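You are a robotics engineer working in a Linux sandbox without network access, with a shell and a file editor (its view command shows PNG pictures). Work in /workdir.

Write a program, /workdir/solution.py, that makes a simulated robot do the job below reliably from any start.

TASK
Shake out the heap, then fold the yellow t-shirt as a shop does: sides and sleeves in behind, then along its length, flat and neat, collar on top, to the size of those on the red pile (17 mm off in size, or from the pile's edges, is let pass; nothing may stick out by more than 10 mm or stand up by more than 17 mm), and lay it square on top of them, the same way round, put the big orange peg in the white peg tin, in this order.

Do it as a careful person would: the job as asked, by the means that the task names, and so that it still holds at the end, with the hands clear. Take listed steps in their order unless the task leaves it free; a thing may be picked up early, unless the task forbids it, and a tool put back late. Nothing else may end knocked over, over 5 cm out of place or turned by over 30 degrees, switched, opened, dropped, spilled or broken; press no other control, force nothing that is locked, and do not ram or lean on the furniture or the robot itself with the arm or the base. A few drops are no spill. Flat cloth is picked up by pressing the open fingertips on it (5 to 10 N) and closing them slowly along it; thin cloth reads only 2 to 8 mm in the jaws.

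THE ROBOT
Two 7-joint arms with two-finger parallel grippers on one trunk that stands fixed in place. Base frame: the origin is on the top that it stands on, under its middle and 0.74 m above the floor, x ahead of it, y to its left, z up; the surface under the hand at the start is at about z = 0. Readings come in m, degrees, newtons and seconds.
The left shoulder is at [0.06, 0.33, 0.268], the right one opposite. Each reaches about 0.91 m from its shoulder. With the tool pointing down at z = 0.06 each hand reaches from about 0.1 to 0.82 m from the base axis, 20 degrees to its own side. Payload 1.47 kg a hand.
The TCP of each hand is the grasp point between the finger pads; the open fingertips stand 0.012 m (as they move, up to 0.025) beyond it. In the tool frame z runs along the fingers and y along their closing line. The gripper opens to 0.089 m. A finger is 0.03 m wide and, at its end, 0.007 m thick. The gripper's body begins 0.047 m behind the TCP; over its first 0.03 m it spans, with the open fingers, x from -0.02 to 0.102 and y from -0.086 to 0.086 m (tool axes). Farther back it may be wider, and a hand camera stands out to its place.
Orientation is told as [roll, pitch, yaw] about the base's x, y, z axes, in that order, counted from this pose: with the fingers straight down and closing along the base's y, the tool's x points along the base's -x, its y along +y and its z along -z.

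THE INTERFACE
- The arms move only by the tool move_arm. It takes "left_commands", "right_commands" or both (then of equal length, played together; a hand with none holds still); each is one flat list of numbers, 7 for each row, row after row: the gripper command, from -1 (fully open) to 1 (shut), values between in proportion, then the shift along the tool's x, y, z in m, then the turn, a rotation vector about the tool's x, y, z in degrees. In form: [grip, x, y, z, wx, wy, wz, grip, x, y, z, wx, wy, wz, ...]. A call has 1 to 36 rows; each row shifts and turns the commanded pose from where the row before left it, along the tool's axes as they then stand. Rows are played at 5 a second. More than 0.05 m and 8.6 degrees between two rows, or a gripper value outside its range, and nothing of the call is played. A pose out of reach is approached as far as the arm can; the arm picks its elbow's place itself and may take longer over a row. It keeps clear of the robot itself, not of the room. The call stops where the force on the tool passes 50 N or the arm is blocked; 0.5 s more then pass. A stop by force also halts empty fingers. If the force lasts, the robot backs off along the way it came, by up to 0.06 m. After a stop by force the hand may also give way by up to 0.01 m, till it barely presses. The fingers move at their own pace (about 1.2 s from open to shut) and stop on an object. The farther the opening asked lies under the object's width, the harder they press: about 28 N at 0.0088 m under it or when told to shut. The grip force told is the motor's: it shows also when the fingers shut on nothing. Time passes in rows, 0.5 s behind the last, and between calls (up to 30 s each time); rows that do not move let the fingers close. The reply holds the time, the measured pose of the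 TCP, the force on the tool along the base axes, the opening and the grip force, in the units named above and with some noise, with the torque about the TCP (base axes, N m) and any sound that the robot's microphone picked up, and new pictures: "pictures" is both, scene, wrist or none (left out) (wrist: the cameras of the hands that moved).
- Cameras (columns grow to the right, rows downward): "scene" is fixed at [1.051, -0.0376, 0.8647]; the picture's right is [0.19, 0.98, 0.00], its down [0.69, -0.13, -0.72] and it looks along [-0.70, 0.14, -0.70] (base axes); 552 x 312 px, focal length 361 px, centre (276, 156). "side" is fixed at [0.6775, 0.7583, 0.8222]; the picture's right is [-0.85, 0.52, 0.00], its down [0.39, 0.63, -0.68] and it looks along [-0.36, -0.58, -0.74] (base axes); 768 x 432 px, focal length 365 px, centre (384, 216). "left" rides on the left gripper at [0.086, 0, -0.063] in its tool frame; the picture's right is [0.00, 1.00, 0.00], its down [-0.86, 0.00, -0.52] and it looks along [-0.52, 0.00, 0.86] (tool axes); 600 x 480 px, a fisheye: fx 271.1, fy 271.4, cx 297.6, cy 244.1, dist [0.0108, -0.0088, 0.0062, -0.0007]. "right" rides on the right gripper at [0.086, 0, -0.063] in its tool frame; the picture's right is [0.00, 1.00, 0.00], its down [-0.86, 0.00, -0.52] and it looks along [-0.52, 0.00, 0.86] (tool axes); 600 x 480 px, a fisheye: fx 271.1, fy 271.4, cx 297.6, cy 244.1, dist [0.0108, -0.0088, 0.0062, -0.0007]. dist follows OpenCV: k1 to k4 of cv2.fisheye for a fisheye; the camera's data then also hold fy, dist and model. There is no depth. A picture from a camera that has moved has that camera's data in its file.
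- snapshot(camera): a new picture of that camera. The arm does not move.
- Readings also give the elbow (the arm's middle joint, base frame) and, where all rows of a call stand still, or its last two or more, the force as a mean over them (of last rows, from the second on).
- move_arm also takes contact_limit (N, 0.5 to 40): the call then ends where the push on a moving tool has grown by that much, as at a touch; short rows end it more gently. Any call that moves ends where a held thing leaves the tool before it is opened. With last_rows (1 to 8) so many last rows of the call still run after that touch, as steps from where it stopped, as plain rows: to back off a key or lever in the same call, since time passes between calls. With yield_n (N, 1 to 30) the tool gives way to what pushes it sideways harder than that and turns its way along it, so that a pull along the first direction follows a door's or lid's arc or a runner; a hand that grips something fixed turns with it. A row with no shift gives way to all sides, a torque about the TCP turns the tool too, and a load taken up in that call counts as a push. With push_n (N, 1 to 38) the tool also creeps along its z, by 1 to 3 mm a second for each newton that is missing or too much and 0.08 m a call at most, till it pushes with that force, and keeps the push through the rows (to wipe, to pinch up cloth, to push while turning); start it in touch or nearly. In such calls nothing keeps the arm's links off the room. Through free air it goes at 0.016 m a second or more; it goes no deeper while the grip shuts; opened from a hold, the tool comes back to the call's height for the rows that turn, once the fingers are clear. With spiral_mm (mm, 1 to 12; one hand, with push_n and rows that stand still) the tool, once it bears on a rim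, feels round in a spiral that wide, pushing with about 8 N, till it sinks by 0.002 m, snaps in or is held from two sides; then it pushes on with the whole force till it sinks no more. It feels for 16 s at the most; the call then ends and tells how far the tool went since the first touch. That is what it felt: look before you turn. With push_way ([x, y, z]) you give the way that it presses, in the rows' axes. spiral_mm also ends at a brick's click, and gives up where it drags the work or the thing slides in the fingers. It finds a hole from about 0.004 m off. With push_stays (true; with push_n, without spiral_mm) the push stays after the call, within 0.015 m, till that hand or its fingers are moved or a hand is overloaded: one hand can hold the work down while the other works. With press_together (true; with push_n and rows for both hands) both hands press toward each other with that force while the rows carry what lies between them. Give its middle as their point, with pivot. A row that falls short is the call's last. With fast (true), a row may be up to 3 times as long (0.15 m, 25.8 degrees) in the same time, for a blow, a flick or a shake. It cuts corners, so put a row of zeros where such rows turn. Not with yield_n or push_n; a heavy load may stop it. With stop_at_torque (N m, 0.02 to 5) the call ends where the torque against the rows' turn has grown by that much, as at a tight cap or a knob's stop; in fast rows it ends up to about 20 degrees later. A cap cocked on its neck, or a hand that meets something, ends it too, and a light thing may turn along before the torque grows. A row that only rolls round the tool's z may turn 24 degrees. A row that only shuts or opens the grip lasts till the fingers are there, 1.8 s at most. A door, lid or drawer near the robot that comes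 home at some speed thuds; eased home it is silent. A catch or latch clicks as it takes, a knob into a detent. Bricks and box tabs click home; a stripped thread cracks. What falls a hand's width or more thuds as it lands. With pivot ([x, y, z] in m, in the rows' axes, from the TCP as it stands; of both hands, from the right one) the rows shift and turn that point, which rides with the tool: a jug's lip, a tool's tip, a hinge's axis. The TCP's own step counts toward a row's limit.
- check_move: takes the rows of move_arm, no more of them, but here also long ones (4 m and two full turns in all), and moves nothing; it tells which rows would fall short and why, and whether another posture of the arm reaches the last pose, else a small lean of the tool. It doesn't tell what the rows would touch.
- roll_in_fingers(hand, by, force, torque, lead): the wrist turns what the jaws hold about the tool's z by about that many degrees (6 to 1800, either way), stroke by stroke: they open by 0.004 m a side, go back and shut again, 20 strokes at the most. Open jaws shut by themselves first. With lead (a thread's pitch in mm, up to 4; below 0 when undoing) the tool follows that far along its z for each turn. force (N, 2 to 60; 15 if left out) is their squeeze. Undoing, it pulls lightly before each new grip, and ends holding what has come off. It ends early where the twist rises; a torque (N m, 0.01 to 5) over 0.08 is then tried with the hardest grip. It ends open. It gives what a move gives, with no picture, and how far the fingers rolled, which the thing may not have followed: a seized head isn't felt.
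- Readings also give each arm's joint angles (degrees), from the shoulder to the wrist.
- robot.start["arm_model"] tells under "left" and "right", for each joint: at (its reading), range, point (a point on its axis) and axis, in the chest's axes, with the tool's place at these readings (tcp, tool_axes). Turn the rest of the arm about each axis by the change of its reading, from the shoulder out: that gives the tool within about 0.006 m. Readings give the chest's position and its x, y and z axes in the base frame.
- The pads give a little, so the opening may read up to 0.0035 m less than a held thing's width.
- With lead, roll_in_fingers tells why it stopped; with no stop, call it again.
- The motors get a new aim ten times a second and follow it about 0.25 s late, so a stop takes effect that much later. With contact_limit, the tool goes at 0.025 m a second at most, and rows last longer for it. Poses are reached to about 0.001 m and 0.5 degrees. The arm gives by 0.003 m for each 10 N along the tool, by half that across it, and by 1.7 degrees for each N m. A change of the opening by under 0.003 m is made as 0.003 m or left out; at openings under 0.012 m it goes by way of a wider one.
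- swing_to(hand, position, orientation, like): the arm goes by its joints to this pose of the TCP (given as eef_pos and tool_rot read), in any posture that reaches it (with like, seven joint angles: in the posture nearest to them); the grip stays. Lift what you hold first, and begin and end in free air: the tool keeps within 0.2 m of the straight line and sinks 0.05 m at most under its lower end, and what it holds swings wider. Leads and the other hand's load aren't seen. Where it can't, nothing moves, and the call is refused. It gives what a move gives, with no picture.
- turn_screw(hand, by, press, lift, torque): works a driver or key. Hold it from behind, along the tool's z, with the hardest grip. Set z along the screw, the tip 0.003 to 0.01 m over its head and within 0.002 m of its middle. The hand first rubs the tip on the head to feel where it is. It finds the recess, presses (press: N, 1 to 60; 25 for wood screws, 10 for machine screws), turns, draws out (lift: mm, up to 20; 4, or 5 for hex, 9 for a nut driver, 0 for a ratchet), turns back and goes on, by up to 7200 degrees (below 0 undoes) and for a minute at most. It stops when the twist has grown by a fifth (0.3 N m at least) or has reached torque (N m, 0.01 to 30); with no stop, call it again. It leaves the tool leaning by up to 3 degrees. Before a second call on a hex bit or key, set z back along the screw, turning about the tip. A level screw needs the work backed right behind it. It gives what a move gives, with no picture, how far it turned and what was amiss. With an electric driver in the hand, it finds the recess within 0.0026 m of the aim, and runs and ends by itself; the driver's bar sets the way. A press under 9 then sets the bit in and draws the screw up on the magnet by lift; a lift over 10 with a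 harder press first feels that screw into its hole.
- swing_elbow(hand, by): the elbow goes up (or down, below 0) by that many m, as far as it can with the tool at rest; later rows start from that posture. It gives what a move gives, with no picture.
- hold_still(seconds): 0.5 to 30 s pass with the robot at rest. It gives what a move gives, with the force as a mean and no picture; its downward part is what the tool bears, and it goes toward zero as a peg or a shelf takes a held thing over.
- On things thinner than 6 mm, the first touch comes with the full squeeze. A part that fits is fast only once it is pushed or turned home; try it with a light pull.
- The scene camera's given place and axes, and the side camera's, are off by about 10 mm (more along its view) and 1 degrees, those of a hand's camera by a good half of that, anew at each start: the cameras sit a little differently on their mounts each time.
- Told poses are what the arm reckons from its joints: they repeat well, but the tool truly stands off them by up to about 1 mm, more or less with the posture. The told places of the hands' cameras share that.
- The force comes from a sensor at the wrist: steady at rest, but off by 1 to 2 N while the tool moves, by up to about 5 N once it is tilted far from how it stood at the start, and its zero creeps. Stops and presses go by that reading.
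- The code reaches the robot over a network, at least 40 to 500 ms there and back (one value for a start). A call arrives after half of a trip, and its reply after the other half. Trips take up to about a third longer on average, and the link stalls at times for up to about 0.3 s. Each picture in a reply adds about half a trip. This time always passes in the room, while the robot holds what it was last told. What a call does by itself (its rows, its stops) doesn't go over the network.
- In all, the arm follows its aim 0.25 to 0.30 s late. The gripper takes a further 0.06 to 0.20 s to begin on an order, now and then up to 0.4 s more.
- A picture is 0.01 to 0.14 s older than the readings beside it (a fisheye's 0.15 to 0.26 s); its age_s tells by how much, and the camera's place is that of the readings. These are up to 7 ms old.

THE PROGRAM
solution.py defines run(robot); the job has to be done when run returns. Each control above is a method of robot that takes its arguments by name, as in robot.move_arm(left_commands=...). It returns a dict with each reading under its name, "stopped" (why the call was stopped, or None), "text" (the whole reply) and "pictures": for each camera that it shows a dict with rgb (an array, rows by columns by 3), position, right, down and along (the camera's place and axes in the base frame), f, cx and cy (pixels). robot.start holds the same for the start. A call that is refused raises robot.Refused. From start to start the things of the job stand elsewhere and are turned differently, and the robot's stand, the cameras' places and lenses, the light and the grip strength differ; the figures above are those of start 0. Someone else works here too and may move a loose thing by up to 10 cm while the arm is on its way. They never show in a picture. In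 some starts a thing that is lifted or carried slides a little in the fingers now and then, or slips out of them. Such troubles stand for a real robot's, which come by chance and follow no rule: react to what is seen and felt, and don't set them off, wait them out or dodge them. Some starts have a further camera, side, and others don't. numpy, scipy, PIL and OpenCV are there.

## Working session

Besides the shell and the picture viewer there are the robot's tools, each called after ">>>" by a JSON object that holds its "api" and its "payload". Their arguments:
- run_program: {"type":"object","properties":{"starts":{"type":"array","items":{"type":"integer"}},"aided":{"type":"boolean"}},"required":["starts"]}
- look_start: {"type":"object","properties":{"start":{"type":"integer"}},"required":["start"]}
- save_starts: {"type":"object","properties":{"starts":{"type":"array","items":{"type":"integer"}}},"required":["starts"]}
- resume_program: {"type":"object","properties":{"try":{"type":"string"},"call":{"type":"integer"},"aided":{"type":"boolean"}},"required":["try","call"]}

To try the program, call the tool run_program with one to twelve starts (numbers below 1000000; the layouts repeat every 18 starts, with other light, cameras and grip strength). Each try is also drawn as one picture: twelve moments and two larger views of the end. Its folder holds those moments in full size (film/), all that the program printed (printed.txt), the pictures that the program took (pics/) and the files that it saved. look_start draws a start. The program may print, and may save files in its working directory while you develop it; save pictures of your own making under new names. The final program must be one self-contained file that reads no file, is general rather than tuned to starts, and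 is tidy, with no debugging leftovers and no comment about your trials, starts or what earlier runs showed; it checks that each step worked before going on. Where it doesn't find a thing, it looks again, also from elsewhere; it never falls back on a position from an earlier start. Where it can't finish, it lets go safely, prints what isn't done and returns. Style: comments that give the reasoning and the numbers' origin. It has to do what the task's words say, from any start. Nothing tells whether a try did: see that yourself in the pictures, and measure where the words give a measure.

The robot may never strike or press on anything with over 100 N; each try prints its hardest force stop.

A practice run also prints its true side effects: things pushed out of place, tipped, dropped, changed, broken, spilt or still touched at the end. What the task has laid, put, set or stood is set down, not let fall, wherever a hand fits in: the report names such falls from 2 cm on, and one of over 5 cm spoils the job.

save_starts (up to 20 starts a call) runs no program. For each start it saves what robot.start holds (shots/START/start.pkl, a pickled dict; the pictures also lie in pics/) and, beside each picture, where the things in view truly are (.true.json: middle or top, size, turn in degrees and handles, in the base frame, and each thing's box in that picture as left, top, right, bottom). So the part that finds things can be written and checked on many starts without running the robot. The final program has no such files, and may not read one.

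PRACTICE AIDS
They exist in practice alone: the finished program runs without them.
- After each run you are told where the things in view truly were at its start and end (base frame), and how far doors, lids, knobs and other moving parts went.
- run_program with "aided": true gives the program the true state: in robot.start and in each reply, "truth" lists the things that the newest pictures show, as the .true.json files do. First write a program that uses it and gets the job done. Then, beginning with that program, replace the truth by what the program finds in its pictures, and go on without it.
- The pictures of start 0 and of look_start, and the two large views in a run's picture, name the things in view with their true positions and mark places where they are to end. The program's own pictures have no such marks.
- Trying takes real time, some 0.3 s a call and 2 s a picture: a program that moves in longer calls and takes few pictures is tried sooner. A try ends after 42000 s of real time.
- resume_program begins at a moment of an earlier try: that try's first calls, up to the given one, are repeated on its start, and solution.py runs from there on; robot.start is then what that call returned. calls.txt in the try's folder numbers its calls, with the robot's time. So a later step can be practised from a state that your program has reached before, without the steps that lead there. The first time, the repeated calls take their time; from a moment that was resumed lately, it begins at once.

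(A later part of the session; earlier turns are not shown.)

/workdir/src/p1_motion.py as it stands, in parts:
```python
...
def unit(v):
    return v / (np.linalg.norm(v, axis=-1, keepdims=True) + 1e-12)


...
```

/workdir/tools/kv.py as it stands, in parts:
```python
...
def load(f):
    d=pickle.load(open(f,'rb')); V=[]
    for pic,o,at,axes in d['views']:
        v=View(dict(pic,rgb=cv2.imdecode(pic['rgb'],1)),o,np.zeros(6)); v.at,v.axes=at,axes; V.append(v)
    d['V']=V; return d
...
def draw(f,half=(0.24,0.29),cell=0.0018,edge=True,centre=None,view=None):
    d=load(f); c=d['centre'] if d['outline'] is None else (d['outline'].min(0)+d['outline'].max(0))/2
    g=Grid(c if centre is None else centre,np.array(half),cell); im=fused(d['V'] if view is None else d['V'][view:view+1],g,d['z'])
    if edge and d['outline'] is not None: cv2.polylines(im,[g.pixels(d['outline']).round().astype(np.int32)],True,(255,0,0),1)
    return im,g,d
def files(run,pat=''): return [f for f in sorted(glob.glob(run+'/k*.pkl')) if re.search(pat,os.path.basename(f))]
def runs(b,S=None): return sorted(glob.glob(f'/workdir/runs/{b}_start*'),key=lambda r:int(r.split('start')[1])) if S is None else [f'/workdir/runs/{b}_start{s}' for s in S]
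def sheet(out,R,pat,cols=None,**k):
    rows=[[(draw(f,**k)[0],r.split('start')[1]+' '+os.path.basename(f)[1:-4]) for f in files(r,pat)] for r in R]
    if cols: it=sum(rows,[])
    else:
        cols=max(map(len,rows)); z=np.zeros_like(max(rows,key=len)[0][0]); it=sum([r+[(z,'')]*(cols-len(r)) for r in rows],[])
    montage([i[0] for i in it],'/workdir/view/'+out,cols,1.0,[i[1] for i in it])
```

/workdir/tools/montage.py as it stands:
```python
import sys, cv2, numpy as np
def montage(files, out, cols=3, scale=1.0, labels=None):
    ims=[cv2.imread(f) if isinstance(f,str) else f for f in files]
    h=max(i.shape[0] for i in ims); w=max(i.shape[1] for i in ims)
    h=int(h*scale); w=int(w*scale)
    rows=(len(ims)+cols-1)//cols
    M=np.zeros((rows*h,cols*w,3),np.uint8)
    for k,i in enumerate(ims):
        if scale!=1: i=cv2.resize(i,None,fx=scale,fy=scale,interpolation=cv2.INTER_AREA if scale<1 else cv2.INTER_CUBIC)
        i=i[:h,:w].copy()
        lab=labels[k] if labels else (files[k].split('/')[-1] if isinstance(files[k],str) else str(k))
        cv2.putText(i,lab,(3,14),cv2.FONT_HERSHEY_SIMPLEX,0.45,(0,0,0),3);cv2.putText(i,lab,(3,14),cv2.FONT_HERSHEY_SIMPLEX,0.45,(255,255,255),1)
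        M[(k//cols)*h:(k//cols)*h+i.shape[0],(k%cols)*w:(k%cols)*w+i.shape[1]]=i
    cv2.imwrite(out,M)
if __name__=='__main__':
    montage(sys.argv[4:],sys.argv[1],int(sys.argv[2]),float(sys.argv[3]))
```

View /workdir/view/a.png

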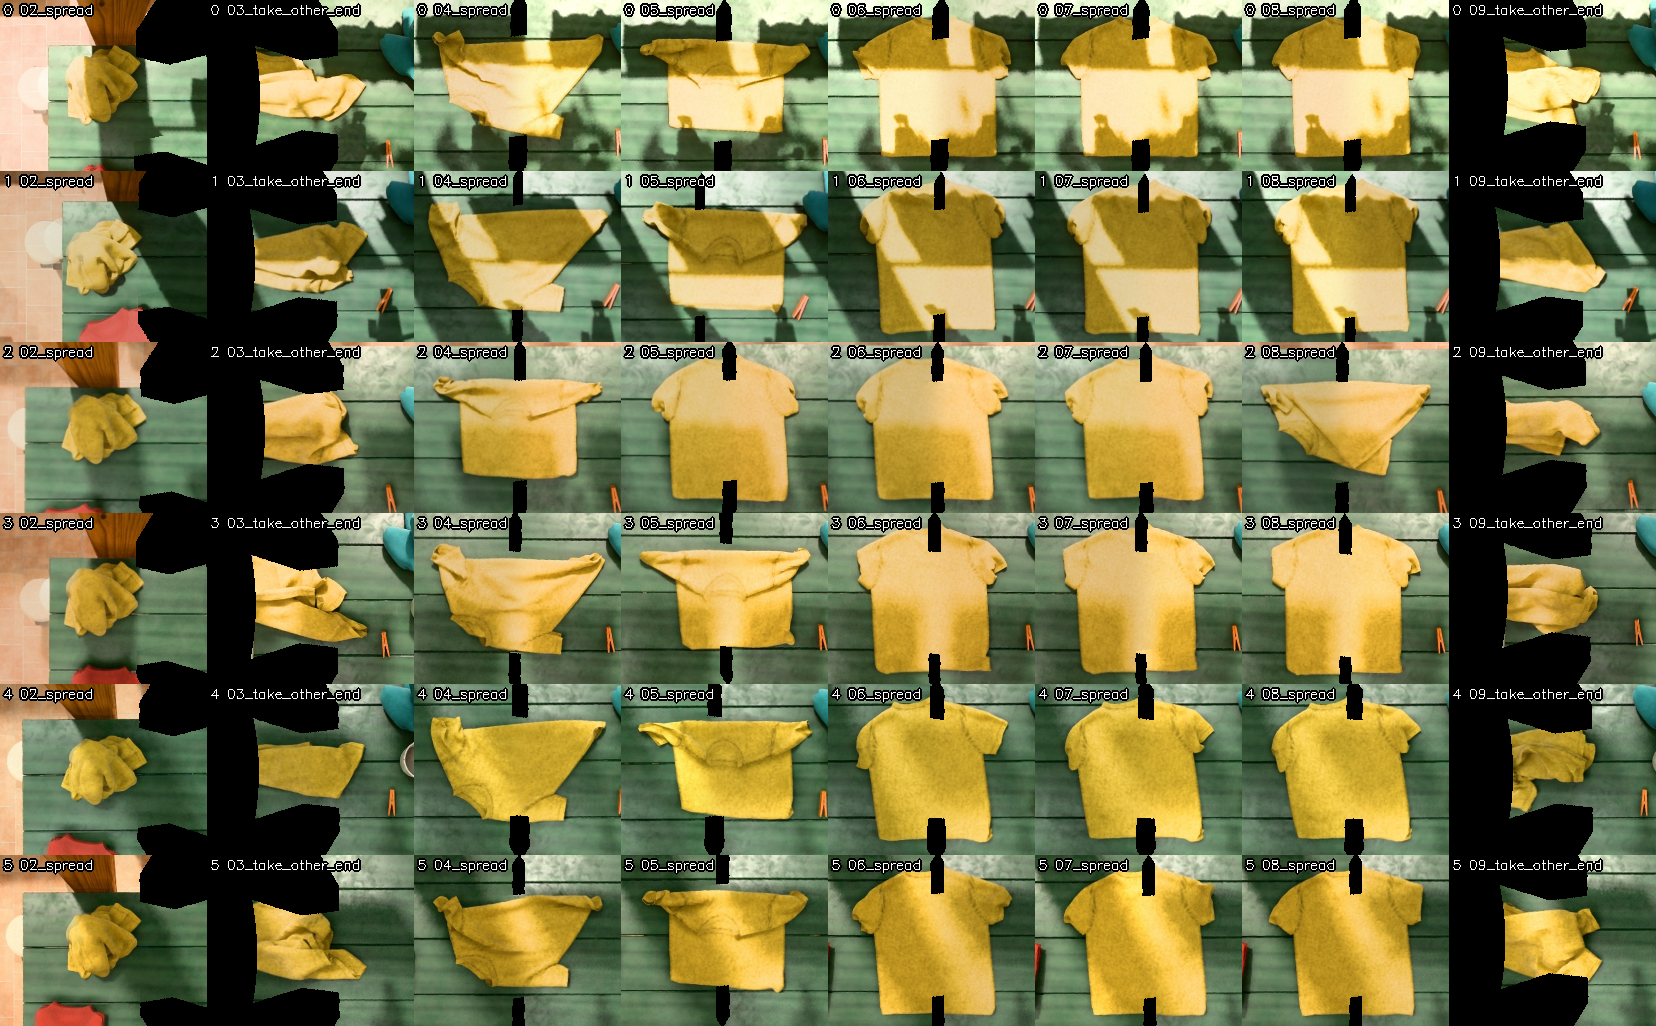

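View /workdir/view/b.png

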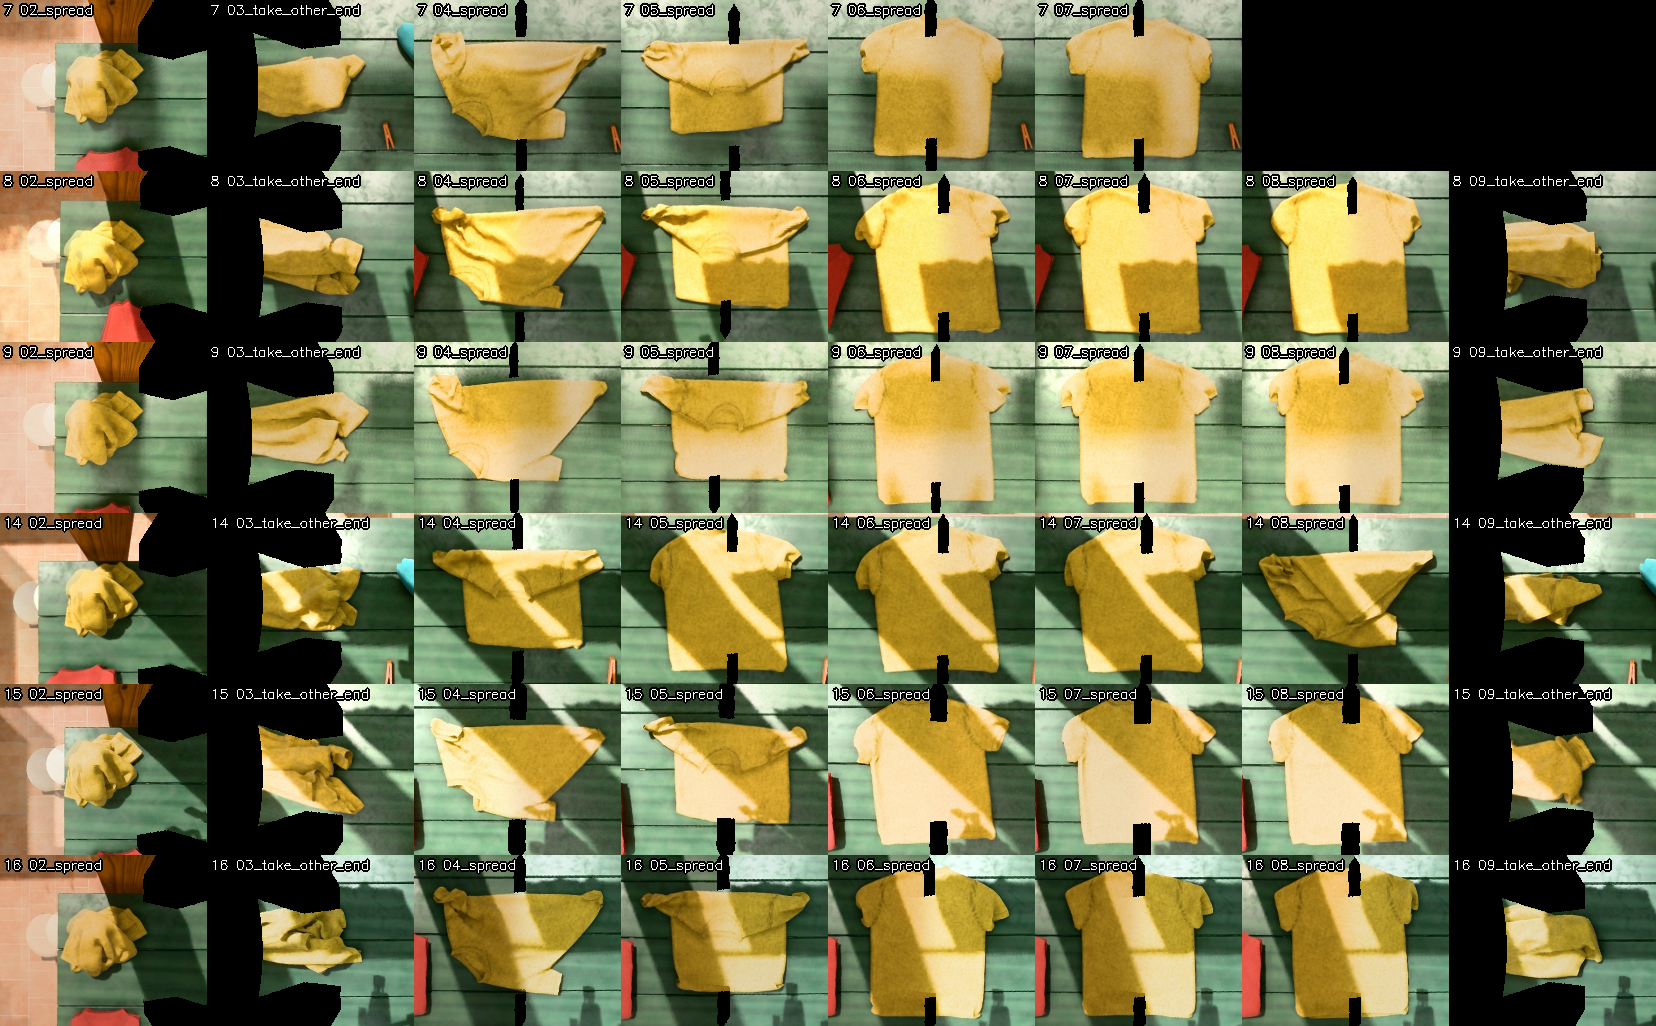

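```bash
cd /workdir && for s in 4 5 9; do echo "== $s"; grep -E "Y corners|lay_by_hem" -A0 runs/013_start$s/log.txt | sed -E 's/.*own/own/' | sed -n 6,22p | cut -c1-200; done; grep -A3 -E "lay_by_hem" runs/013_start4/log.txt | grep -vE "Y corners|^--" | head -24 | cut -c1-200; grep -A2 swing_ runs/013_start4/log.txt | head; grep -A1 "raise_elbow" runs/013_start7/log.txt | cut -c1-200 | head -30
```

```text
== 4
--
own [[0.517, 0.479, 0.001], [0.59, 0.469, 0.001], [0.619, 0.356, 0.001], [0.561, 0.552, 0.001]] neck [0.671, 0.422, 0.005] top 0.111 open 0.2
--
own [[0.517, 0.479, 0.001], [0.59, 0.469, 0.001], [0.619, 0.356, 0.001], [0.561, 0.552, 0.001]] neck [0.671, 0.422, 0.005] top 0.111 open 0.2
--
own [[0.517, 0.479, 0.001], [0.59, 0.469, 0.001], [0.619, 0.356, 0.001], [0.561, 0.552, 0.001]] neck [0.671, 0.422, 0.005] top 0.111 open 0.2
--
own [[0.517, 0.479, 0.001], [0.59, 0.469, 0.001], [0.619, 0.356, 0.001], [0.561, 0.552, 0.001]] neck [0.671, 0.422, 0.005] top 0.111 open 0.2
--
own [[0.517, 0.479, 0.001], [0.59, 0.469, 0.001], [0.619, 0.356, 0.001], [0.561, 0.552, 0.001]] neck [0.671, 0.422, 0.005] top 0.111 open 0.2
--
own [[0.517, 0.479, 0.001], [0.59, 0.469, 0.001], [0.619, 0.356, 0.001], [0.561, 0.552, 0.001]] neck [0.671, 0.422, 0.005] top 0.111 open 0.2
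--
own [[0.463, -0.211, 0.002], [0.472, -0.067, 0.007], [0.421, 0.226, 0.086], [0.432, -0.139, 0.001]] neck [0.421, 0.085, 0.002] top 0.104 open 0.32
--
own [[0.506, -0.228, 0.01], [0.35, -0.037, 0.002], [0.525, 0.225, 0.003], [0.287, -0.105, 0.001]] neck [0.3, 0.14, 0.002] top 0.03 open 0.67
--
== 5
--
own [[0.518, 0.305, 0.001], [0.589, 0.318, 0.001], [0.653, 0.221, 0.001], [0.536, 0.388, 0.001]] neck [0.682, 0.299, 0.005] top 0.111 open 0.21
--
own [[0.518, 0.305, 0.001], [0.589, 0.318, 0.001], [0.653, 0.221, 0.001], [0.536, 0.388, 0.001]] neck [0.682, 0.299, 0.005] top 0.111 open 0.21
--
own [[0.518, 0.305, 0.001], [0.589, 0.318, 0.001], [0.653, 0.221, 0.001], [0.536, 0.388, 0.001]] neck [0.682, 0.299, 0.005] top 0.111 open 0.21
--
own [[0.518, 0.305, 0.001], [0.589, 0.318, 0.001], [0.653, 0.221, 0.001], [0.536, 0.388, 0.001]] neck [0.682, 0.299, 0.005] top 0.111 open 0.21
--
own [[0.518, 0.305, 0.001], [0.589, 0.318, 0.001], [0.653, 0.221, 0.001], [0.536, 0.388, 0.001]] neck [0.682, 0.299, 0.005] top 0.111 open 0.21
--
own [[0.518, 0.305, 0.001], [0.589, 0.318, 0.001], [0.653, 0.221, 0.001], [0.536, 0.388, 0.001]] neck [0.682, 0.299, 0.005] top 0.111 open 0.21
--
own [[0.358, -0.211, 0.002], [0.426, -0.06, 0.029], [0.416, 0.23, 0.083], [0.459, -0.095, 0.018]] neck [0.536, 0.036, 0.002] top 0.102 open 0.45
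--
own [[0.509, -0.236, 0.011], [0.367, -0.039, 0.002], [0.514, 0.227, 0.011], [0.327, -0.122, 0.001]] neck [0.324, 0.128, 0.003] top 0.044 open 0.57
--
== 9
--
own [[0.526, 0.404, 0.001], [0.598, 0.413, 0.001], [0.655, 0.311, 0.001], [0.55, 0.486, 0.001]] neck [0.689, 0.387, 0.005] top 0.111 open 0.21
--
own [[0.526, 0.404, 0.001], [0.598, 0.413, 0.001], [0.655, 0.311, 0.001], [0.55, 0.486, 0.001]] neck [0.689, 0.387, 0.005] top 0.111 open 0.21
--
own [[0.526, 0.404, 0.001], [0.598, 0.413, 0.001], [0.655, 0.311, 0.001], [0.55, 0.486, 0.001]] neck [0.689, 0.387, 0.005] top 0.111 open 0.21
--
own [[0.526, 0.404, 0.001], [0.598, 0.413, 0.001], [0.655, 0.311, 0.001], [0.55, 0.486, 0.001]] neck [0.689, 0.387, 0.005] top 0.111 open 0.21
--
own [[0.526, 0.404, 0.001], [0.598, 0.413, 0.001], [0.655, 0.311, 0.001], [0.55, 0.486, 0.001]] neck [0.689, 0.387, 0.005] top 0.111 open 0.21
--
own [[0.526, 0.404, 0.001], [0.598, 0.413, 0.001], [0.655, 0.311, 0.001], [0.55, 0.486, 0.001]] neck [0.689, 0.387, 0.005] top 0.111 open 0.21
--
own [[0.463, -0.224, 0.005], [0.362, -0.049, 0.01], [0.42, 0.219, 0.08], [0.359, -0.158, 0.001]] neck [0.434, 0.061, 0.002] top 0.103 open 0.41
--
own [[0.51, -0.25, 0.006], [0.361, -0.036, 0.002], [0.524, 0.217, 0.003], [0.289, -0.103, 0.001]] neck [0.307, 0.144, 0.002] top 0.033 open 0.68
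--
#31 move_ lay_by_hem/take t=105.6 (+3.6) real 95 
      l [0.313 0.087 0.007] yaw 86 lean [-0.  0.] F [-0.4, -0.5, 1.1] o 0.0044 q [77, 3, -32, 153, 4, 25, 127]
      r [ 0.293 -0.18   0.007] yaw -94 lean [-0.  0.] F [0.3, 0.5, 2.2] o 0.004 q [33, -10, 0, 168, 0, 23, 127]
#32 move_ lay_by_hem/pull_taut t=109.1 (+3.5) real 185 
      l [0.622 0.131 0.413] yaw 90 lean [ 9. -3.] F [-0.1, 0.1, -0.4] o 0.004 q [47, 28, -46, 54, 22, 96, 99]
      r [ 0.625 -0.13   0.41 ] yaw -90 lean [8. 3.] F [0.3, -0.4, -0.2] o 0.0036 q [24, 24, -7, 54, 3, 94, 108]
#33 move_ lay_by_hem/pull_taut t=110.7 (+1.6) real 70 stopped in row 5 (right hand): the force on the tool changed by as much as was asked; the commanded pose now lies on the row's line, as far along 
      l [0.624 0.142 0.41 ] yaw 90 lean [ 8. -3.] F [-0.1, -1.7, -0.4] o 0.004 q [46, 27, -46, 55, 22, 96, 98]
      r [ 0.625 -0.142  0.41 ] yaw -90 lean [8. 3.] F [0.3, 1.8, -0.3] o 0.0036 q [23, 24, -7, 54, 3, 94, 107]
      > stopped in row 5 (right hand): the force on the tool changed by as much as was asked; the commanded pose now lies on the row's line, as far along as the tool got
#34 move_ spread/lay_by_hem t=117.1 (+6.4) real 312 
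      l [0.192 0.137 0.085] yaw 90 lean [-1.  0.] F [0.0, 0.0, -0.5] o 0.03 q [73, -42, -21, 171, -18, 51, 159]
      r [ 0.193 -0.136  0.083] yaw -90 lean [0. 0.] F [0.4, -0.2, -0.2] o 0.0296 q [47, -40, 10, 172, 9, 48, 139]
#35 move_ search/views_of t=119.4 (+2.3) real 11 
#37 move_ lay_by_hem/take t=124.3 (+3.7) real 135 
      l [0.226 0.14  0.006] yaw 91 lean [0. 0.] F [-0.4, -0.4, 0.4] o 0.0044 q [72, -17, -30, 172, -21, 24, 154]
      r [ 0.227 -0.137  0.007] yaw -89 lean [ 0. -0.] F [0.2, 0.2, 0.6] o 0.0036 q [41, -15, 10, 172, 6, 23, 135]
#38 move_ lay_by_hem/pull_taut t=128.0 (+3.7) real 195 
      l [0.624 0.136 0.41 ] yaw 90 lean [ 8. -3.] F [-0.3, 0.1, -0.1] o 0.0044 q [48, 29, -50, 54, 24, 96, 98]
      r [ 0.626 -0.136  0.409] yaw -90 lean [8. 3.] F [0.5, -0.1, -0.2] o 0.0036 q [22, 23, -5, 54, 2, 94, 108]
#39 move_ lay_by_hem/pull_taut t=129.6 (+1.6) real 87 stopped in row 4 (left hand): the force on the tool changed by as much as was asked; the commanded pose now lies on the row's line, as far along a
      l [0.625 0.147 0.411] yaw 90 lean [ 8. -2.] F [-0.1, -1.5, -0.5] o 0.0044 q [46, 29, -50, 53, 24, 98, 97]
      r [ 0.626 -0.147  0.41 ] yaw -90 lean [8. 3.] F [0.2, 1.8, -0.4] o 0.0036 q [21, 23, -5, 54, 3, 95, 107]
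      > stopped in row 4 (left hand): the force on the tool changed by as much as was asked; the commanded pose now lies on the row's line, as far along as the tool got
#13 swing views_of/raise_elbow t=49.3 (+1.6) real 4 
      l [0.546 0.479 0.22 ] yaw 90 lean [-0. 30.] F [0.1, -0.1, 0.0] o 0.0888 q [30, 5, -35, 114, -30, 63, 99]
--
#29 swing views_of/raise_elbow t=116.2 (+1.8) real 4 
      l [0.411 0.194 0.26 ] yaw 90 lean [ 0. 12.] F [0.3, 0.1, 0.1] o 0.0888 q [71, -19, -37, 122, -21, 82, 131]
--
#30 swing views_of/raise_elbow t=117.6 (+1.4) real 3 
      r [ 0.41  -0.066  0.259] yaw -90 lean [ -0. -12.] F [-0.5, -0.1, 0.2] o 0.0888 q [70, -1, -28, 108, -9, 81, 134]
--
#36 swing views_of/raise_elbow t=139.6 (+2.1) real 5 
      l [0.394 0.166 0.26 ] yaw 90 lean [ 0. 12.] F [0.0, 0.0, 0.3] o 0.0888 q [53, -16, -18, 122, -15, 80, 130]
--
#37 swing views_of/raise_elbow t=140.9 (+1.3) real 3 
      r [ 0.396 -0.096  0.259] yaw -90 lean [  0. -12.] F [-0.4, -0.2, 0.3] o 0.0888 q [71, -8, -29, 114, -12, 81, 136]
--
#43 swing views_of/raise_elbow t=162.3 (+1.7) real 4 
      r [ 0.395 -0.095  0.261] yaw -90 lean [  0. -12.] F [-0.6, -0.1, 0.2] o 0.0888 q [73, -8, -30, 114, -13, 81, 136]
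--
#47 swing views_of/raise_elbow t=179.8 (+2.1) real 4 
      l [0.393 0.16  0.26 ] yaw 90 lean [-0. 12.] F [0.0, 0.1, 0.2] o 0.0884 q [47, -15, -12, 122, -13, 80, 129]
--
#54 swing views_of/raise_elbow t=210.7 (+1.7) real 4 
      r [ 0.482 -0.107  0.26 ] yaw -90 lean [ -0. -12.] F [-0.5, 0.0, 0.2] o 0.0884 q [59, 6, -27, 101, -8, 80, 124]
--
#58 swing views_of/raise_elbow t=221.3 (+2.2) real 5 
      r [ 0.36  -0.299  0.262] yaw -90 lean [-0.  0.] F [-0.2, -0.1, 0.1] o 0.0884 q [11, -35, -4, 138, -2, 76, 98]
```

```bash
cd /workdir && python3 - <<'E'
import sys; sys.path.insert(0,'/workdir/tools')
from kv import *
R=runs('013',[7]); print([os.path.basename(f) for f in files(R[0])])
sheet('a.png',R,'k(07|08|09|1)',cols=3,cell=0.001,edge=False,half=(0.22,0.25))
E
sed -n '/FLAT/,$p' runs/013_start7/log.txt | grep -v "Y corners" | cut -c1-190; ls runs/013_start7/pics | tail -60 | grep png | tr '\n' ' '
```

```text
['k01_find_pile.pkl', 'k02_spread.pkl', 'k03_take_other_end.pkl', 'k04_spread.pkl', 'k05_spread.pkl', 'k06_spread.pkl', 'k07_spread.pkl', 'k08_fold.pkl', 'k09_fold.pkl', 'k10_fold.pkl', 'k11_find_pile.pkl', 'k12_stack.pkl']
FLAT [0.594 0.016 0.   ] 177.4162768782057
#44 move_ fold_side/take t=168.4 (+6.1) real 97 
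      l [0.217 0.174 0.007] yaw -3 lean [0. 0.] F [0.2, 0.4, 1.4] o 0.0023 q [71, -26, -39, 177, -36, 28, 65]
      r [0.509 0.216 0.006] yaw -2 lean [-0. -0.] F [-0.6, 0.0, 0.4] o 0.0057 q [59, 66, -19, 48, 18, 68, 46]
#45 move_ fold/fold_side t=173.2 (+4.8) real 223 
      l [0.211 0.054 0.088] yaw -3 lean [ 1. 30.] F [-0.1, 0.0, 0.1] o 0.0304 q [93, 6, -23, 132, -10, 71, 72]
      r [ 0.497 -0.015  0.087] yaw -3 lean [ 2. 30.] F [-0.1, 0.0, -0.8] o 0.0296 q [37, 15, -9, 125, 53, 35, -12]
#46 move_ search/views_of t=177.7 (+4.5) real 23 
      l [0.393 0.16  0.26 ] yaw 90 lean [-0. 12.] F [0.0, 0.1, 0.3] o 0.0884 q [75, -18, -36, 122, -20, 82, 136]
      r [ 0.393 -0.1    0.261] yaw -90 lean [  0. -12.] F [-0.4, 0.0, 0.2] o 0.0888 q [46, -8, -5, 115, -10, 80, 133]
#47 swing views_of/raise_elbow t=179.8 (+2.1) real 4 
      l [0.393 0.16  0.26 ] yaw 90 lean [-0. 12.] F [0.0, 0.1, 0.2] o 0.0884 q [47, -15, -12, 122, -13, 80, 129]
      > left hand out of reach, approached as far as the arm can: row 1
   KEEP 8 ['fold'] (array([ 0.386, -0.021]), np.float64(0.0914))
#48 move_ fold_side/take t=185.9 (+6.1) real 94 
      l [ 0.49  -0.148  0.006] yaw -3 lean [ 0. -0.] F [-0.1, -0.1, 0.6] o 0.0036 q [55, 48, -9, 81, 9, 52, 41]
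      r [ 0.213 -0.113  0.007] yaw -3 lean [0. 0.] F [-0.2, -0.1, 0.3] o 0.0023 q [69, -13, -17, 170, -10, 22, 64]
#49 move_ fold/fold_side t=190.5 (+4.6) real 236 
      l [0.497 0.002 0.089] yaw -2 lean [ -1. -30.] F [0.2, 0.4, 0.3] o 0.0304 q [20, 16, 10, 122, 44, 36, -9]
      r [ 0.218 -0.007  0.088] yaw -3 lean [ -1. -30.] F [-0.5, -0.3, 0.2] o 0.0304 q [79, 14, -9, 120, -7, 75, 75]
#50 move_ search/views_of t=195.0 (+4.5) real 14 
      l [0.386 0.109 0.261] yaw 90 lean [-0. 12.] F [-0.1, 0.0, 0.3] o 0.0888 q [28, -10, 11, 117, -8, 80, 131]
      r [ 0.386 -0.151  0.259] yaw -90 lean [ -0. -12.] F [-0.6, 0.0, 0.1] o 0.0884 q [62, -15, -23, 121, -15, 82, 133]
   KEEP 9 ['fold'] (array([0.383, 0.03 ]), np.float64(0.07))
#51 move_ fold_length/take t=199.3 (+4.3) real 104 
      l [0.202 0.096 0.008] yaw 88 lean [-0. -0.] F [0.0, -0.7, 3.2] o 0.0021 q [40, -12, 21, 168, 11, 23, 139]
      r [ 0.26  -0.027  0.009] yaw -93 lean [0. 0.] F [-0.3, 0.2, 3.5] o 0.0057 q [67, 4, -10, 151, 2, 25, 148]
#52 move_ fold/fold_length t=206.0 (+6.7) real 321 
      l [0.558 0.08  0.097] yaw 87 lean [-30.   1.] F [0.1, 0.0, 0.1] o 0.03 q [23, 53, -2, 55, 11, 100, 108]
      r [ 0.487 -0.039  0.096] yaw -93 lean [-30.   1.] F [-0.5, -0.4, -0.3] o 0.03 q [42, 41, -21, 79, 25, 91, 109]
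#53 move_ search/views_of t=209.0 (+3.0) real 10 
      l [0.483 0.154 0.259] yaw 90 lean [-0. 12.] F [0.1, 0.1, 0.2] o 0.0888 q [34, 1, -6, 106, -10, 79, 121]
      r [ 0.482 -0.107  0.26 ] yaw -90 lean [  0. -12.] F [-0.5, -0.1, 0.3] o 0.0884 q [59, 6, -27, 101, -8, 80, 124]
#54 swing views_of/raise_elbow t=210.7 (+1.7) real 4 
      r [ 0.482 -0.107  0.26 ] yaw -90 lean [ -0. -12.] F [-0.5, 0.0, 0.2] o 0.0884 q [59, 6, -27, 101, -8, 80, 124]
      > right hand out of reach, approached as far as the arm can: row 1
   KEEP 10 ['fold'] (array([0.47 , 0.023]), np.float64(0.0414))
   PACKET [0.476 0.022] collar az -1.5  0.195 x 0.228 out 0.012
#55 move_ views_of/alone t=213.5 (+2.8) real 9 
      r [ 0.36  -0.299  0.262] yaw -90 lean [0. 0.] F [-0.4, -0.1, -0.3] o 0.0884 q [49, -43, -32, 138, -21, 81, 118]
#56 move_ search/views_of t=217.1 (+3.6) real 11 
      l [0.288 0.502 0.26 ] yaw 90 lean [ 0. 22.] F [0.2, -0.2, 0.2] o 0.0888 q [14, -54, -22, 149, -40, 85, 95]
#57 move_ search/views_of t=219.1 (+2.0) real 7 
      l [0.318 0.432 0.219] yaw 90 lean [ 0. 30.] F [-0.1, 0.0, 0.2] o 0.0888 q [19, -44, -11, 154, -38, 79, 112]
#58 swing views_of/raise_elbow t=221.3 (+2.2) real 5 
      r [ 0.36  -0.299  0.262] yaw -90 lean [-0.  0.] F [-0.2, -0.1, 0.1] o 0.0884 q [11, -35, -4, 138, -2, 76, 98]
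      > right hand out of reach, approached as far as the arm can: row 1
   KEEP 11 ['find_pile'] (array([0.289, 0.521]), np.float64(0.035))
   PACKET [0.291 0.521] collar az 8.8  0.174 x 0.214 out 0.001
#59 move_ stack/take t=226.1 (+4.8) real 14 
      l [0.353 0.099 0.187] yaw -57 lean [0. 6.] F [0.0, 0.5, 0.2] o 0.0888 q [69, -16, -26, 134, -12, 65, -8]
#60 move_ stack/take t=231.4 (+5.3) real 106 
      l [0.405 0.025 0.009] yaw -92 lean [0. 0.] F [0.1, 0.3, 0.7] o 0.0061 q [68, 20, -26, 130, 16, 32, -61]
#61 move_ _run_code/stack t=234.6 (+3.2) real 69 
      l [0.566 0.02  0.281] yaw -92 lean [-0.  0.] F [0.2, 0.0, -0.8] o 0.0061 q [52, 27, -30, 71, 13, 86, -68]
#62 move_ _run_code/stack t=241.2 (+6.6) real 117 
      l [0.457 0.548 0.285] yaw 99 lean [ 0. -0.] F [0.2, 0.0, -0.4] o 0.0057 q [32, -10, -56, 109, -8, 76, 77]
#63 move_ _run_code/stack t=247.2 (+6.0) real 99 
      l [0.197 0.507 0.131] yaw 99 lean [-0.  0.] F [0.2, 0.1, 0.0] o 0.0496 q [-11, -62, -40, 166, -36, 74, 79]
#64 move_ search/views_of t=250.7 (+3.5) real 7 
      l [0.291 0.502 0.259] yaw 90 lean [ 0. 22.] F [0.3, 0.1, 0.1] o 0.0884 q [1, -50, -14, 150, -33, 79, 88]
#65 move_ search/views_of t=252.7 (+2.0) real 5 
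      l [0.32  0.431 0.219] yaw 90 lean [-0. 30.] F [0.1, 0.1, 0.1] o 0.0884 q [6, -42, -1, 154, -32, 74, 106]
   KEEP 12 ['stack'] (array([0.316, 0.526]), np.float64(0.0371))
   PACKET [0.323 0.526] collar az 4.1  0.187 x 0.220 out 0.017
068_scene.png 069_left.png 069_right.png 069_scene.png 070_left.png 070_right.png 071_left.png 071_right.png 071_scene.png 072_left.png 072_right.png 072_scene.png 073_left.png 073_right.png 075_right.png 075_scene.png 076_left.png 077_left.png 079_left.png 079_scene.png 080_left.png 080_scene.png 081_left.png 081_scene.png 082_left.png 082_scene.png 083_left.png 083_scene.png 084_left.png 085_left.png 
```

View /workdir/view/a.png

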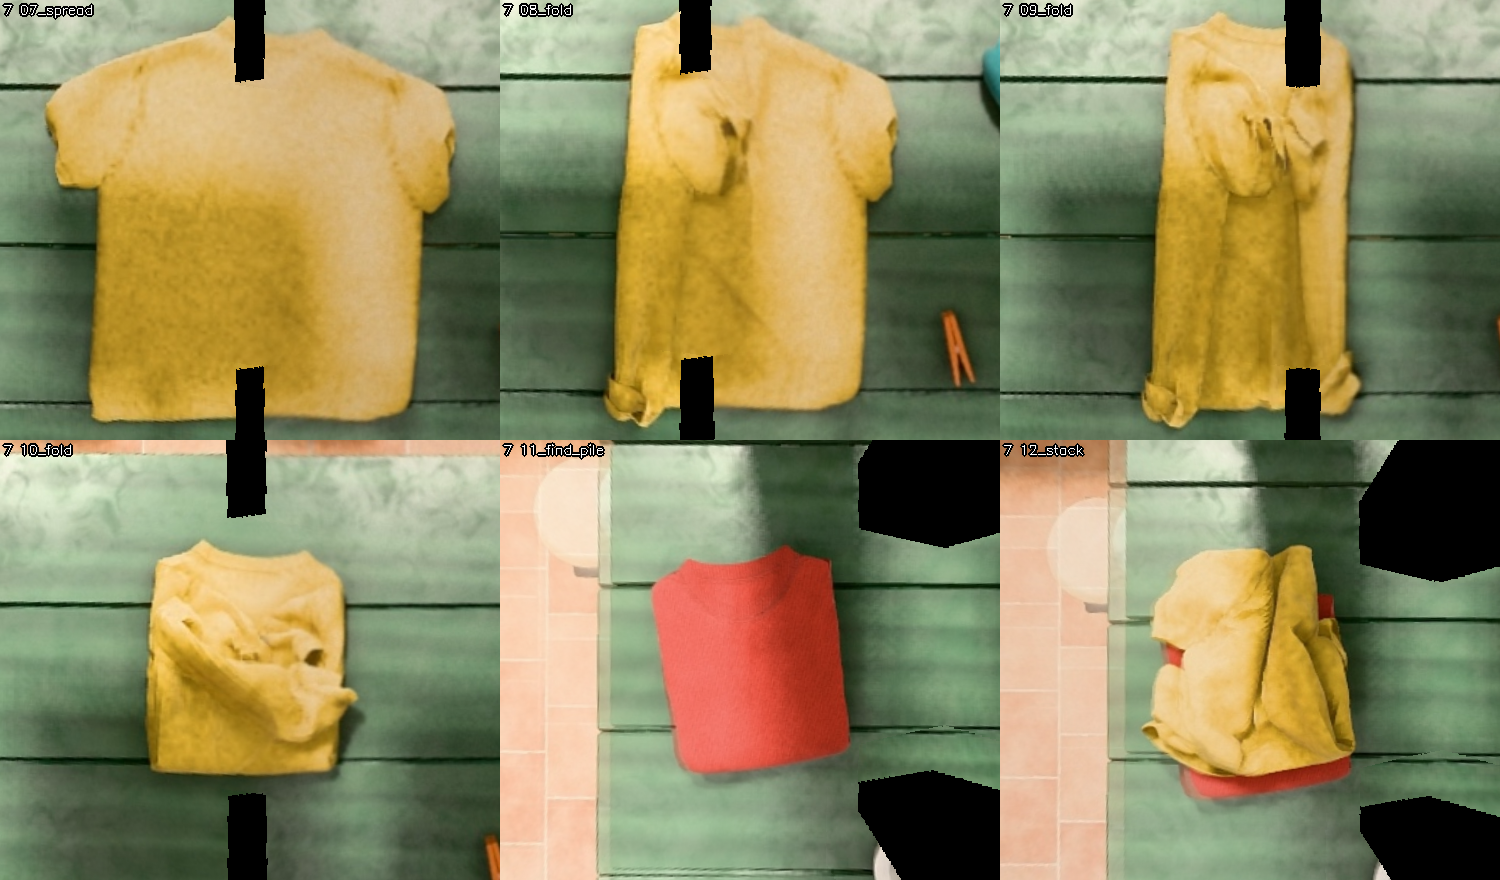

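```bash
cd /workdir && P=runs/013_start7/pics; python3 tools/montage.py view/a.png 3 0.8 $P/080_left.png $P/081_left.png $P/082_left.png $P/080_scene.png $P/081_scene.png $P/082_scene.png; ls runs/013_start7/film; sed -n '/FLAT/,$p' runs/013_start7/log.txt | grep "Y corners" | sed -E 's/.*own/own/' | cut -c1-200
```

```text
00_0s.png
01_23s.png
02_46s.png
03_68s.png
04_88s.png
05_112s.png
06_135s.png
07_168s.png
08_191s.png
09_214s.png
10_235s.png
11_253s.png
own [[0.25, -0.092, 0.002], [0.221, 0.177, 0.001], [0.507, 0.216, 0.01], [0.46, -0.149, 0.001]] neck [0.584, 0.014, 0.002] top 0.031 open 0.83
own [[0.248, -0.097, 0.002], [0.211, 0.093, 0.038], [0.482, -0.016, 0.023], [0.46, -0.149, 0.001]] neck [0.582, 0.001, 0.002] top 0.042 open 0.63
own [[0.248, -0.097, 0.002], [0.211, 0.093, 0.038], [0.482, -0.016, 0.023], [0.46, -0.149, 0.001]] neck [0.582, 0.001, 0.002] top 0.042 open 0.63
own [[0.25, -0.099, 0.002], [0.211, 0.093, 0.038], [0.481, -0.018, 0.023], [0.461, -0.148, 0.001]] neck [0.582, 0.001, 0.002] top 0.042 open 0.62
own [[0.242, -0.073, 0.014], [0.212, 0.111, 0.038], [0.481, 0.019, 0.024], [0.469, -0.04, 0.02]] neck [0.582, 0.019, 0.002] top 0.042 open 0.5
own [[0.242, -0.073, 0.014], [0.212, 0.111, 0.038], [0.481, 0.019, 0.024], [0.469, -0.04, 0.02]] neck [0.582, 0.019, 0.002] top 0.042 open 0.5
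own [[0.261, -0.07, 0.017], [0.208, 0.112, 0.007], [0.48, 0.018, 0.024], [0.469, -0.04, 0.02]] neck [0.581, 0.019, 0.002] top 0.031 open 0.49
own [[0.432, -0.084, 0.029], [0.531, 0.091, 0.01], [0.48, 0.016, 0.021], [0.497, -0.051, 0.024]] neck [0.581, 0.018, 0.002] top 0.058 open 0.29
own [[0.432, -0.084, 0.029], [0.531, 0.091, 0.01], [0.48, 0.016, 0.021], [0.497, -0.051, 0.024]] neck [0.581, 0.018, 0.002] top 0.058 open 0.29
own [[0.432, -0.084, 0.029], [0.531, 0.091, 0.01], [0.48, 0.016, 0.021], [0.497, -0.051, 0.024]] neck [0.581, 0.018, 0.002] top 0.058 open 0.29
own [[0.432, -0.084, 0.029], [0.531, 0.091, 0.01], [0.48, 0.016, 0.021], [0.497, -0.051, 0.024]] neck [0.581, 0.018, 0.002] top 0.058 open 0.29
own [[0.432, -0.084, 0.029], [0.531, 0.091, 0.01], [0.48, 0.016, 0.021], [0.497, -0.051, 0.024]] neck [0.581, 0.018, 0.002] top 0.058 open 0.29
own [[0.432, -0.084, 0.029], [0.531, 0.091, 0.01], [0.48, 0.016, 0.021], [0.497, -0.051, 0.024]] neck [0.581, 0.018, 0.002] top 0.058 open 0.29
own [[0.427, -0.078, 0.031], [0.534, 0.092, 0.011], [0.482, 0.015, 0.021], [0.497, -0.052, 0.025]] neck [0.581, 0.018, 0.002] top 0.059 open 0.27
own [[0.545, -0.069, 0.229], [0.586, 0.086, 0.133], [0.614, 0.004, 0.184], [0.56, -0.043, 0.151]] neck [0.594, 0.016, 0.086] top 0.305 open 0.12
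own [[0.431, 0.642, 0.236], [0.455, 0.483, 0.125], [0.408, 0.556, 0.174], [0.49, 0.622, 0.068]] neck [0.416, 0.553, 0.089] top 0.307 open 0.12
own [[0.24, 0.625, 0.049], [0.362, 0.449, 0.061], [0.32, 0.54, 0.048], [0.422, 0.598, 0.026]] neck [0.407, 0.555, 0.03] top 0.107 open 0.27
own [[0.24, 0.625, 0.049], [0.362, 0.449, 0.061], [0.32, 0.54, 0.048], [0.422, 0.598, 0.026]] neck [0.407, 0.555, 0.03] top 0.107 open 0.27
own [[0.24, 0.625, 0.049], [0.362, 0.449, 0.061], [0.32, 0.54, 0.048], [0.422, 0.598, 0.026]] neck [0.407, 0.555, 0.03] top 0.107 open 0.27
```

View /workdir/view/a.png

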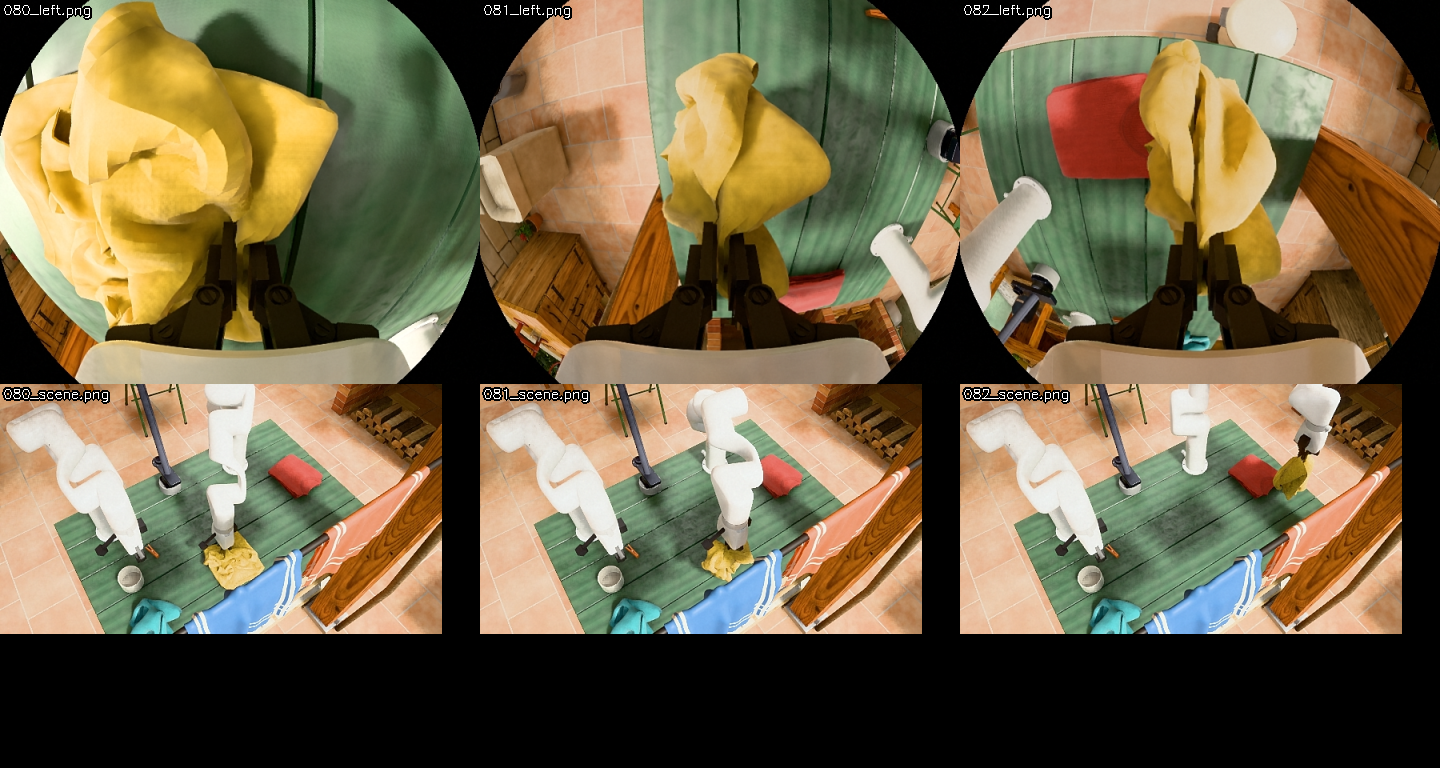

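```bash
cd /workdir && P=runs/013_start7/pics; ls $P | grep -E "^06[0-9].*png" | tr '\n' ' '; python3 tools/montage.py view/a.png 3 0.9 $P/062_left.png $P/063_left.png $P/064_left.png $P/067_right.png $P/068_right.png $P/069_right.png 2>&1 | tail -1; sed -n 40,56p runs/013_start7/calls.txt | cut -c1-120
```

```text
062_left.png 062_right.png 064_left.png 064_right.png 064_scene.png 065_left.png 065_right.png 065_scene.png 066_left.png 066_right.png 068_left.png 068_right.png 068_scene.png 069_left.png 069_right.png 069_scene.png AttributeError: 'NoneType' object has no attribute 'shape'
40 151.6 s move_arm
41 158.0 s move_arm
42 160.6 s move_arm
43 162.3 s swing_elbow
44 168.4 s move_arm
45 173.2 s move_arm
46 177.7 s move_arm
47 179.8 s swing_elbow
48 185.9 s move_arm
49 190.5 s move_arm
50 195.0 s move_arm
51 199.3 s move_arm
52 206.0 s move_arm
53 209.0 s move_arm
54 210.7 s swing_elbow
55 213.5 s move_arm
56 217.1 s move_arm
```

```bash
cd /workdir && P=runs/013_start7/pics; python3 tools/montage.py view/a.png 3 0.9 $P/064_left.png $P/064_right.png $P/065_left.png $P/068_right.png $P/068_left.png $P/069_right.png
```

```text
(no output)
```

View /workdir/view/a.png

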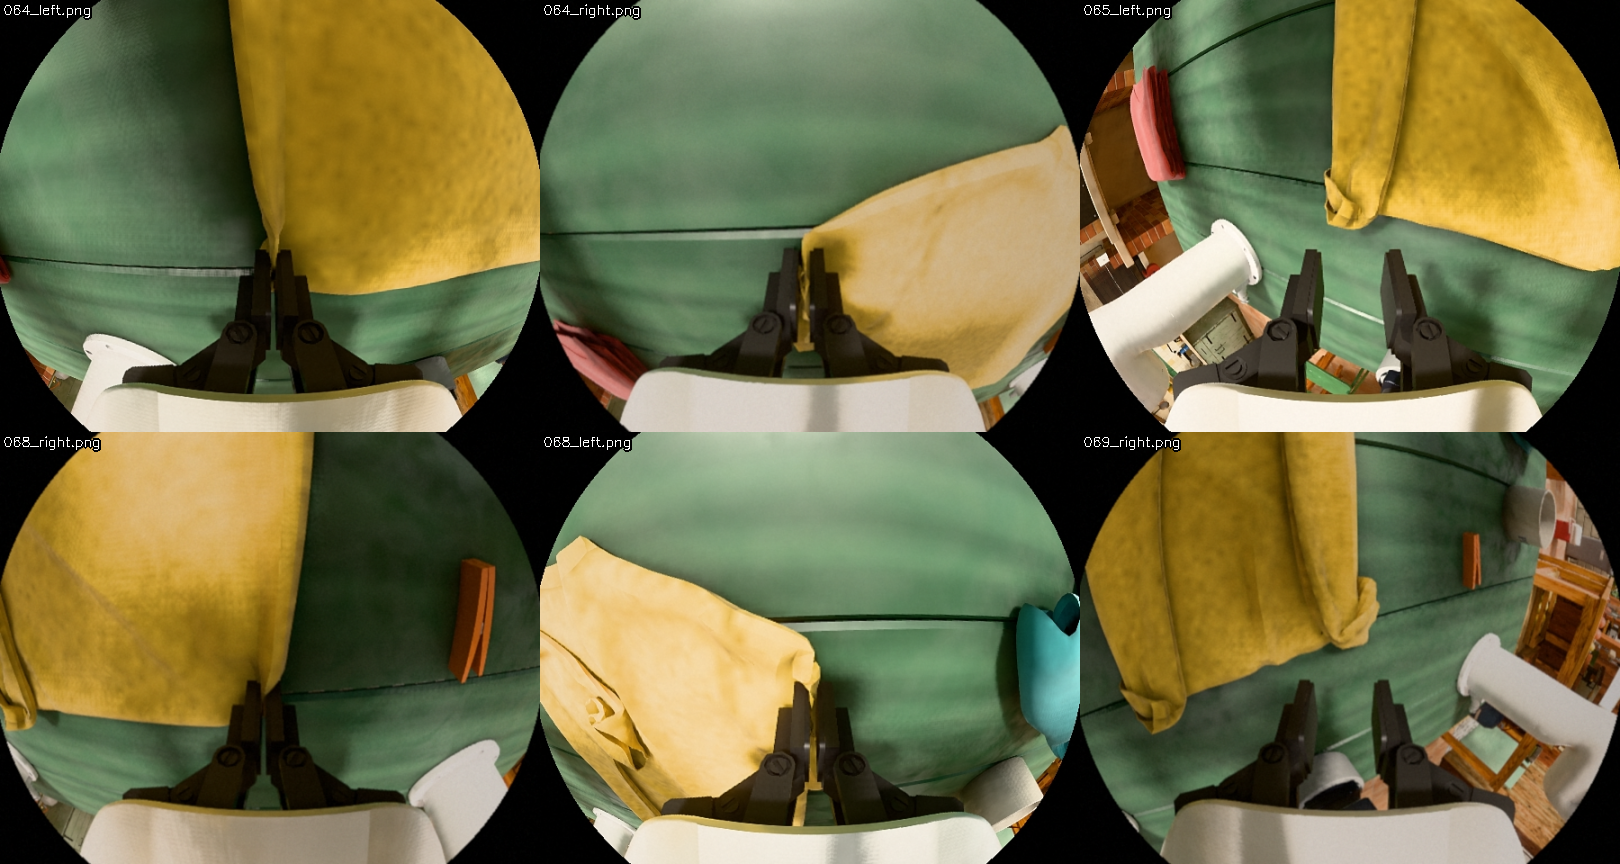

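```bash
cd /workdir && python3 - <<'E'
import sys; sys.path.insert(0,'/workdir/tools')
from kv import *
ims=[];lab=[]
for r in runs('013',[1,3,4,9,5,16]):
    for f in files(r,'k0[68]'):
        d=load(f); P=d['outline']
        for name,w in (('L',[0.5,1,0]),('R',[0.5,-1,0]),('hemR',[-1,-1,0])):
            p=P[np.argmax(P@np.array(w))]; c=p-unit(np.array(w,float))*0.025
            ims.append(draw(f,half=(0.065,0.065),cell=0.0005,edge=False,centre=c)[0]); lab.append(r.split('start')[1]+' '+os.path.basename(f)[1:3]+name)
montage(ims,'view/a.png',6,1.0,lab)
E
```

```text
(no output)
```

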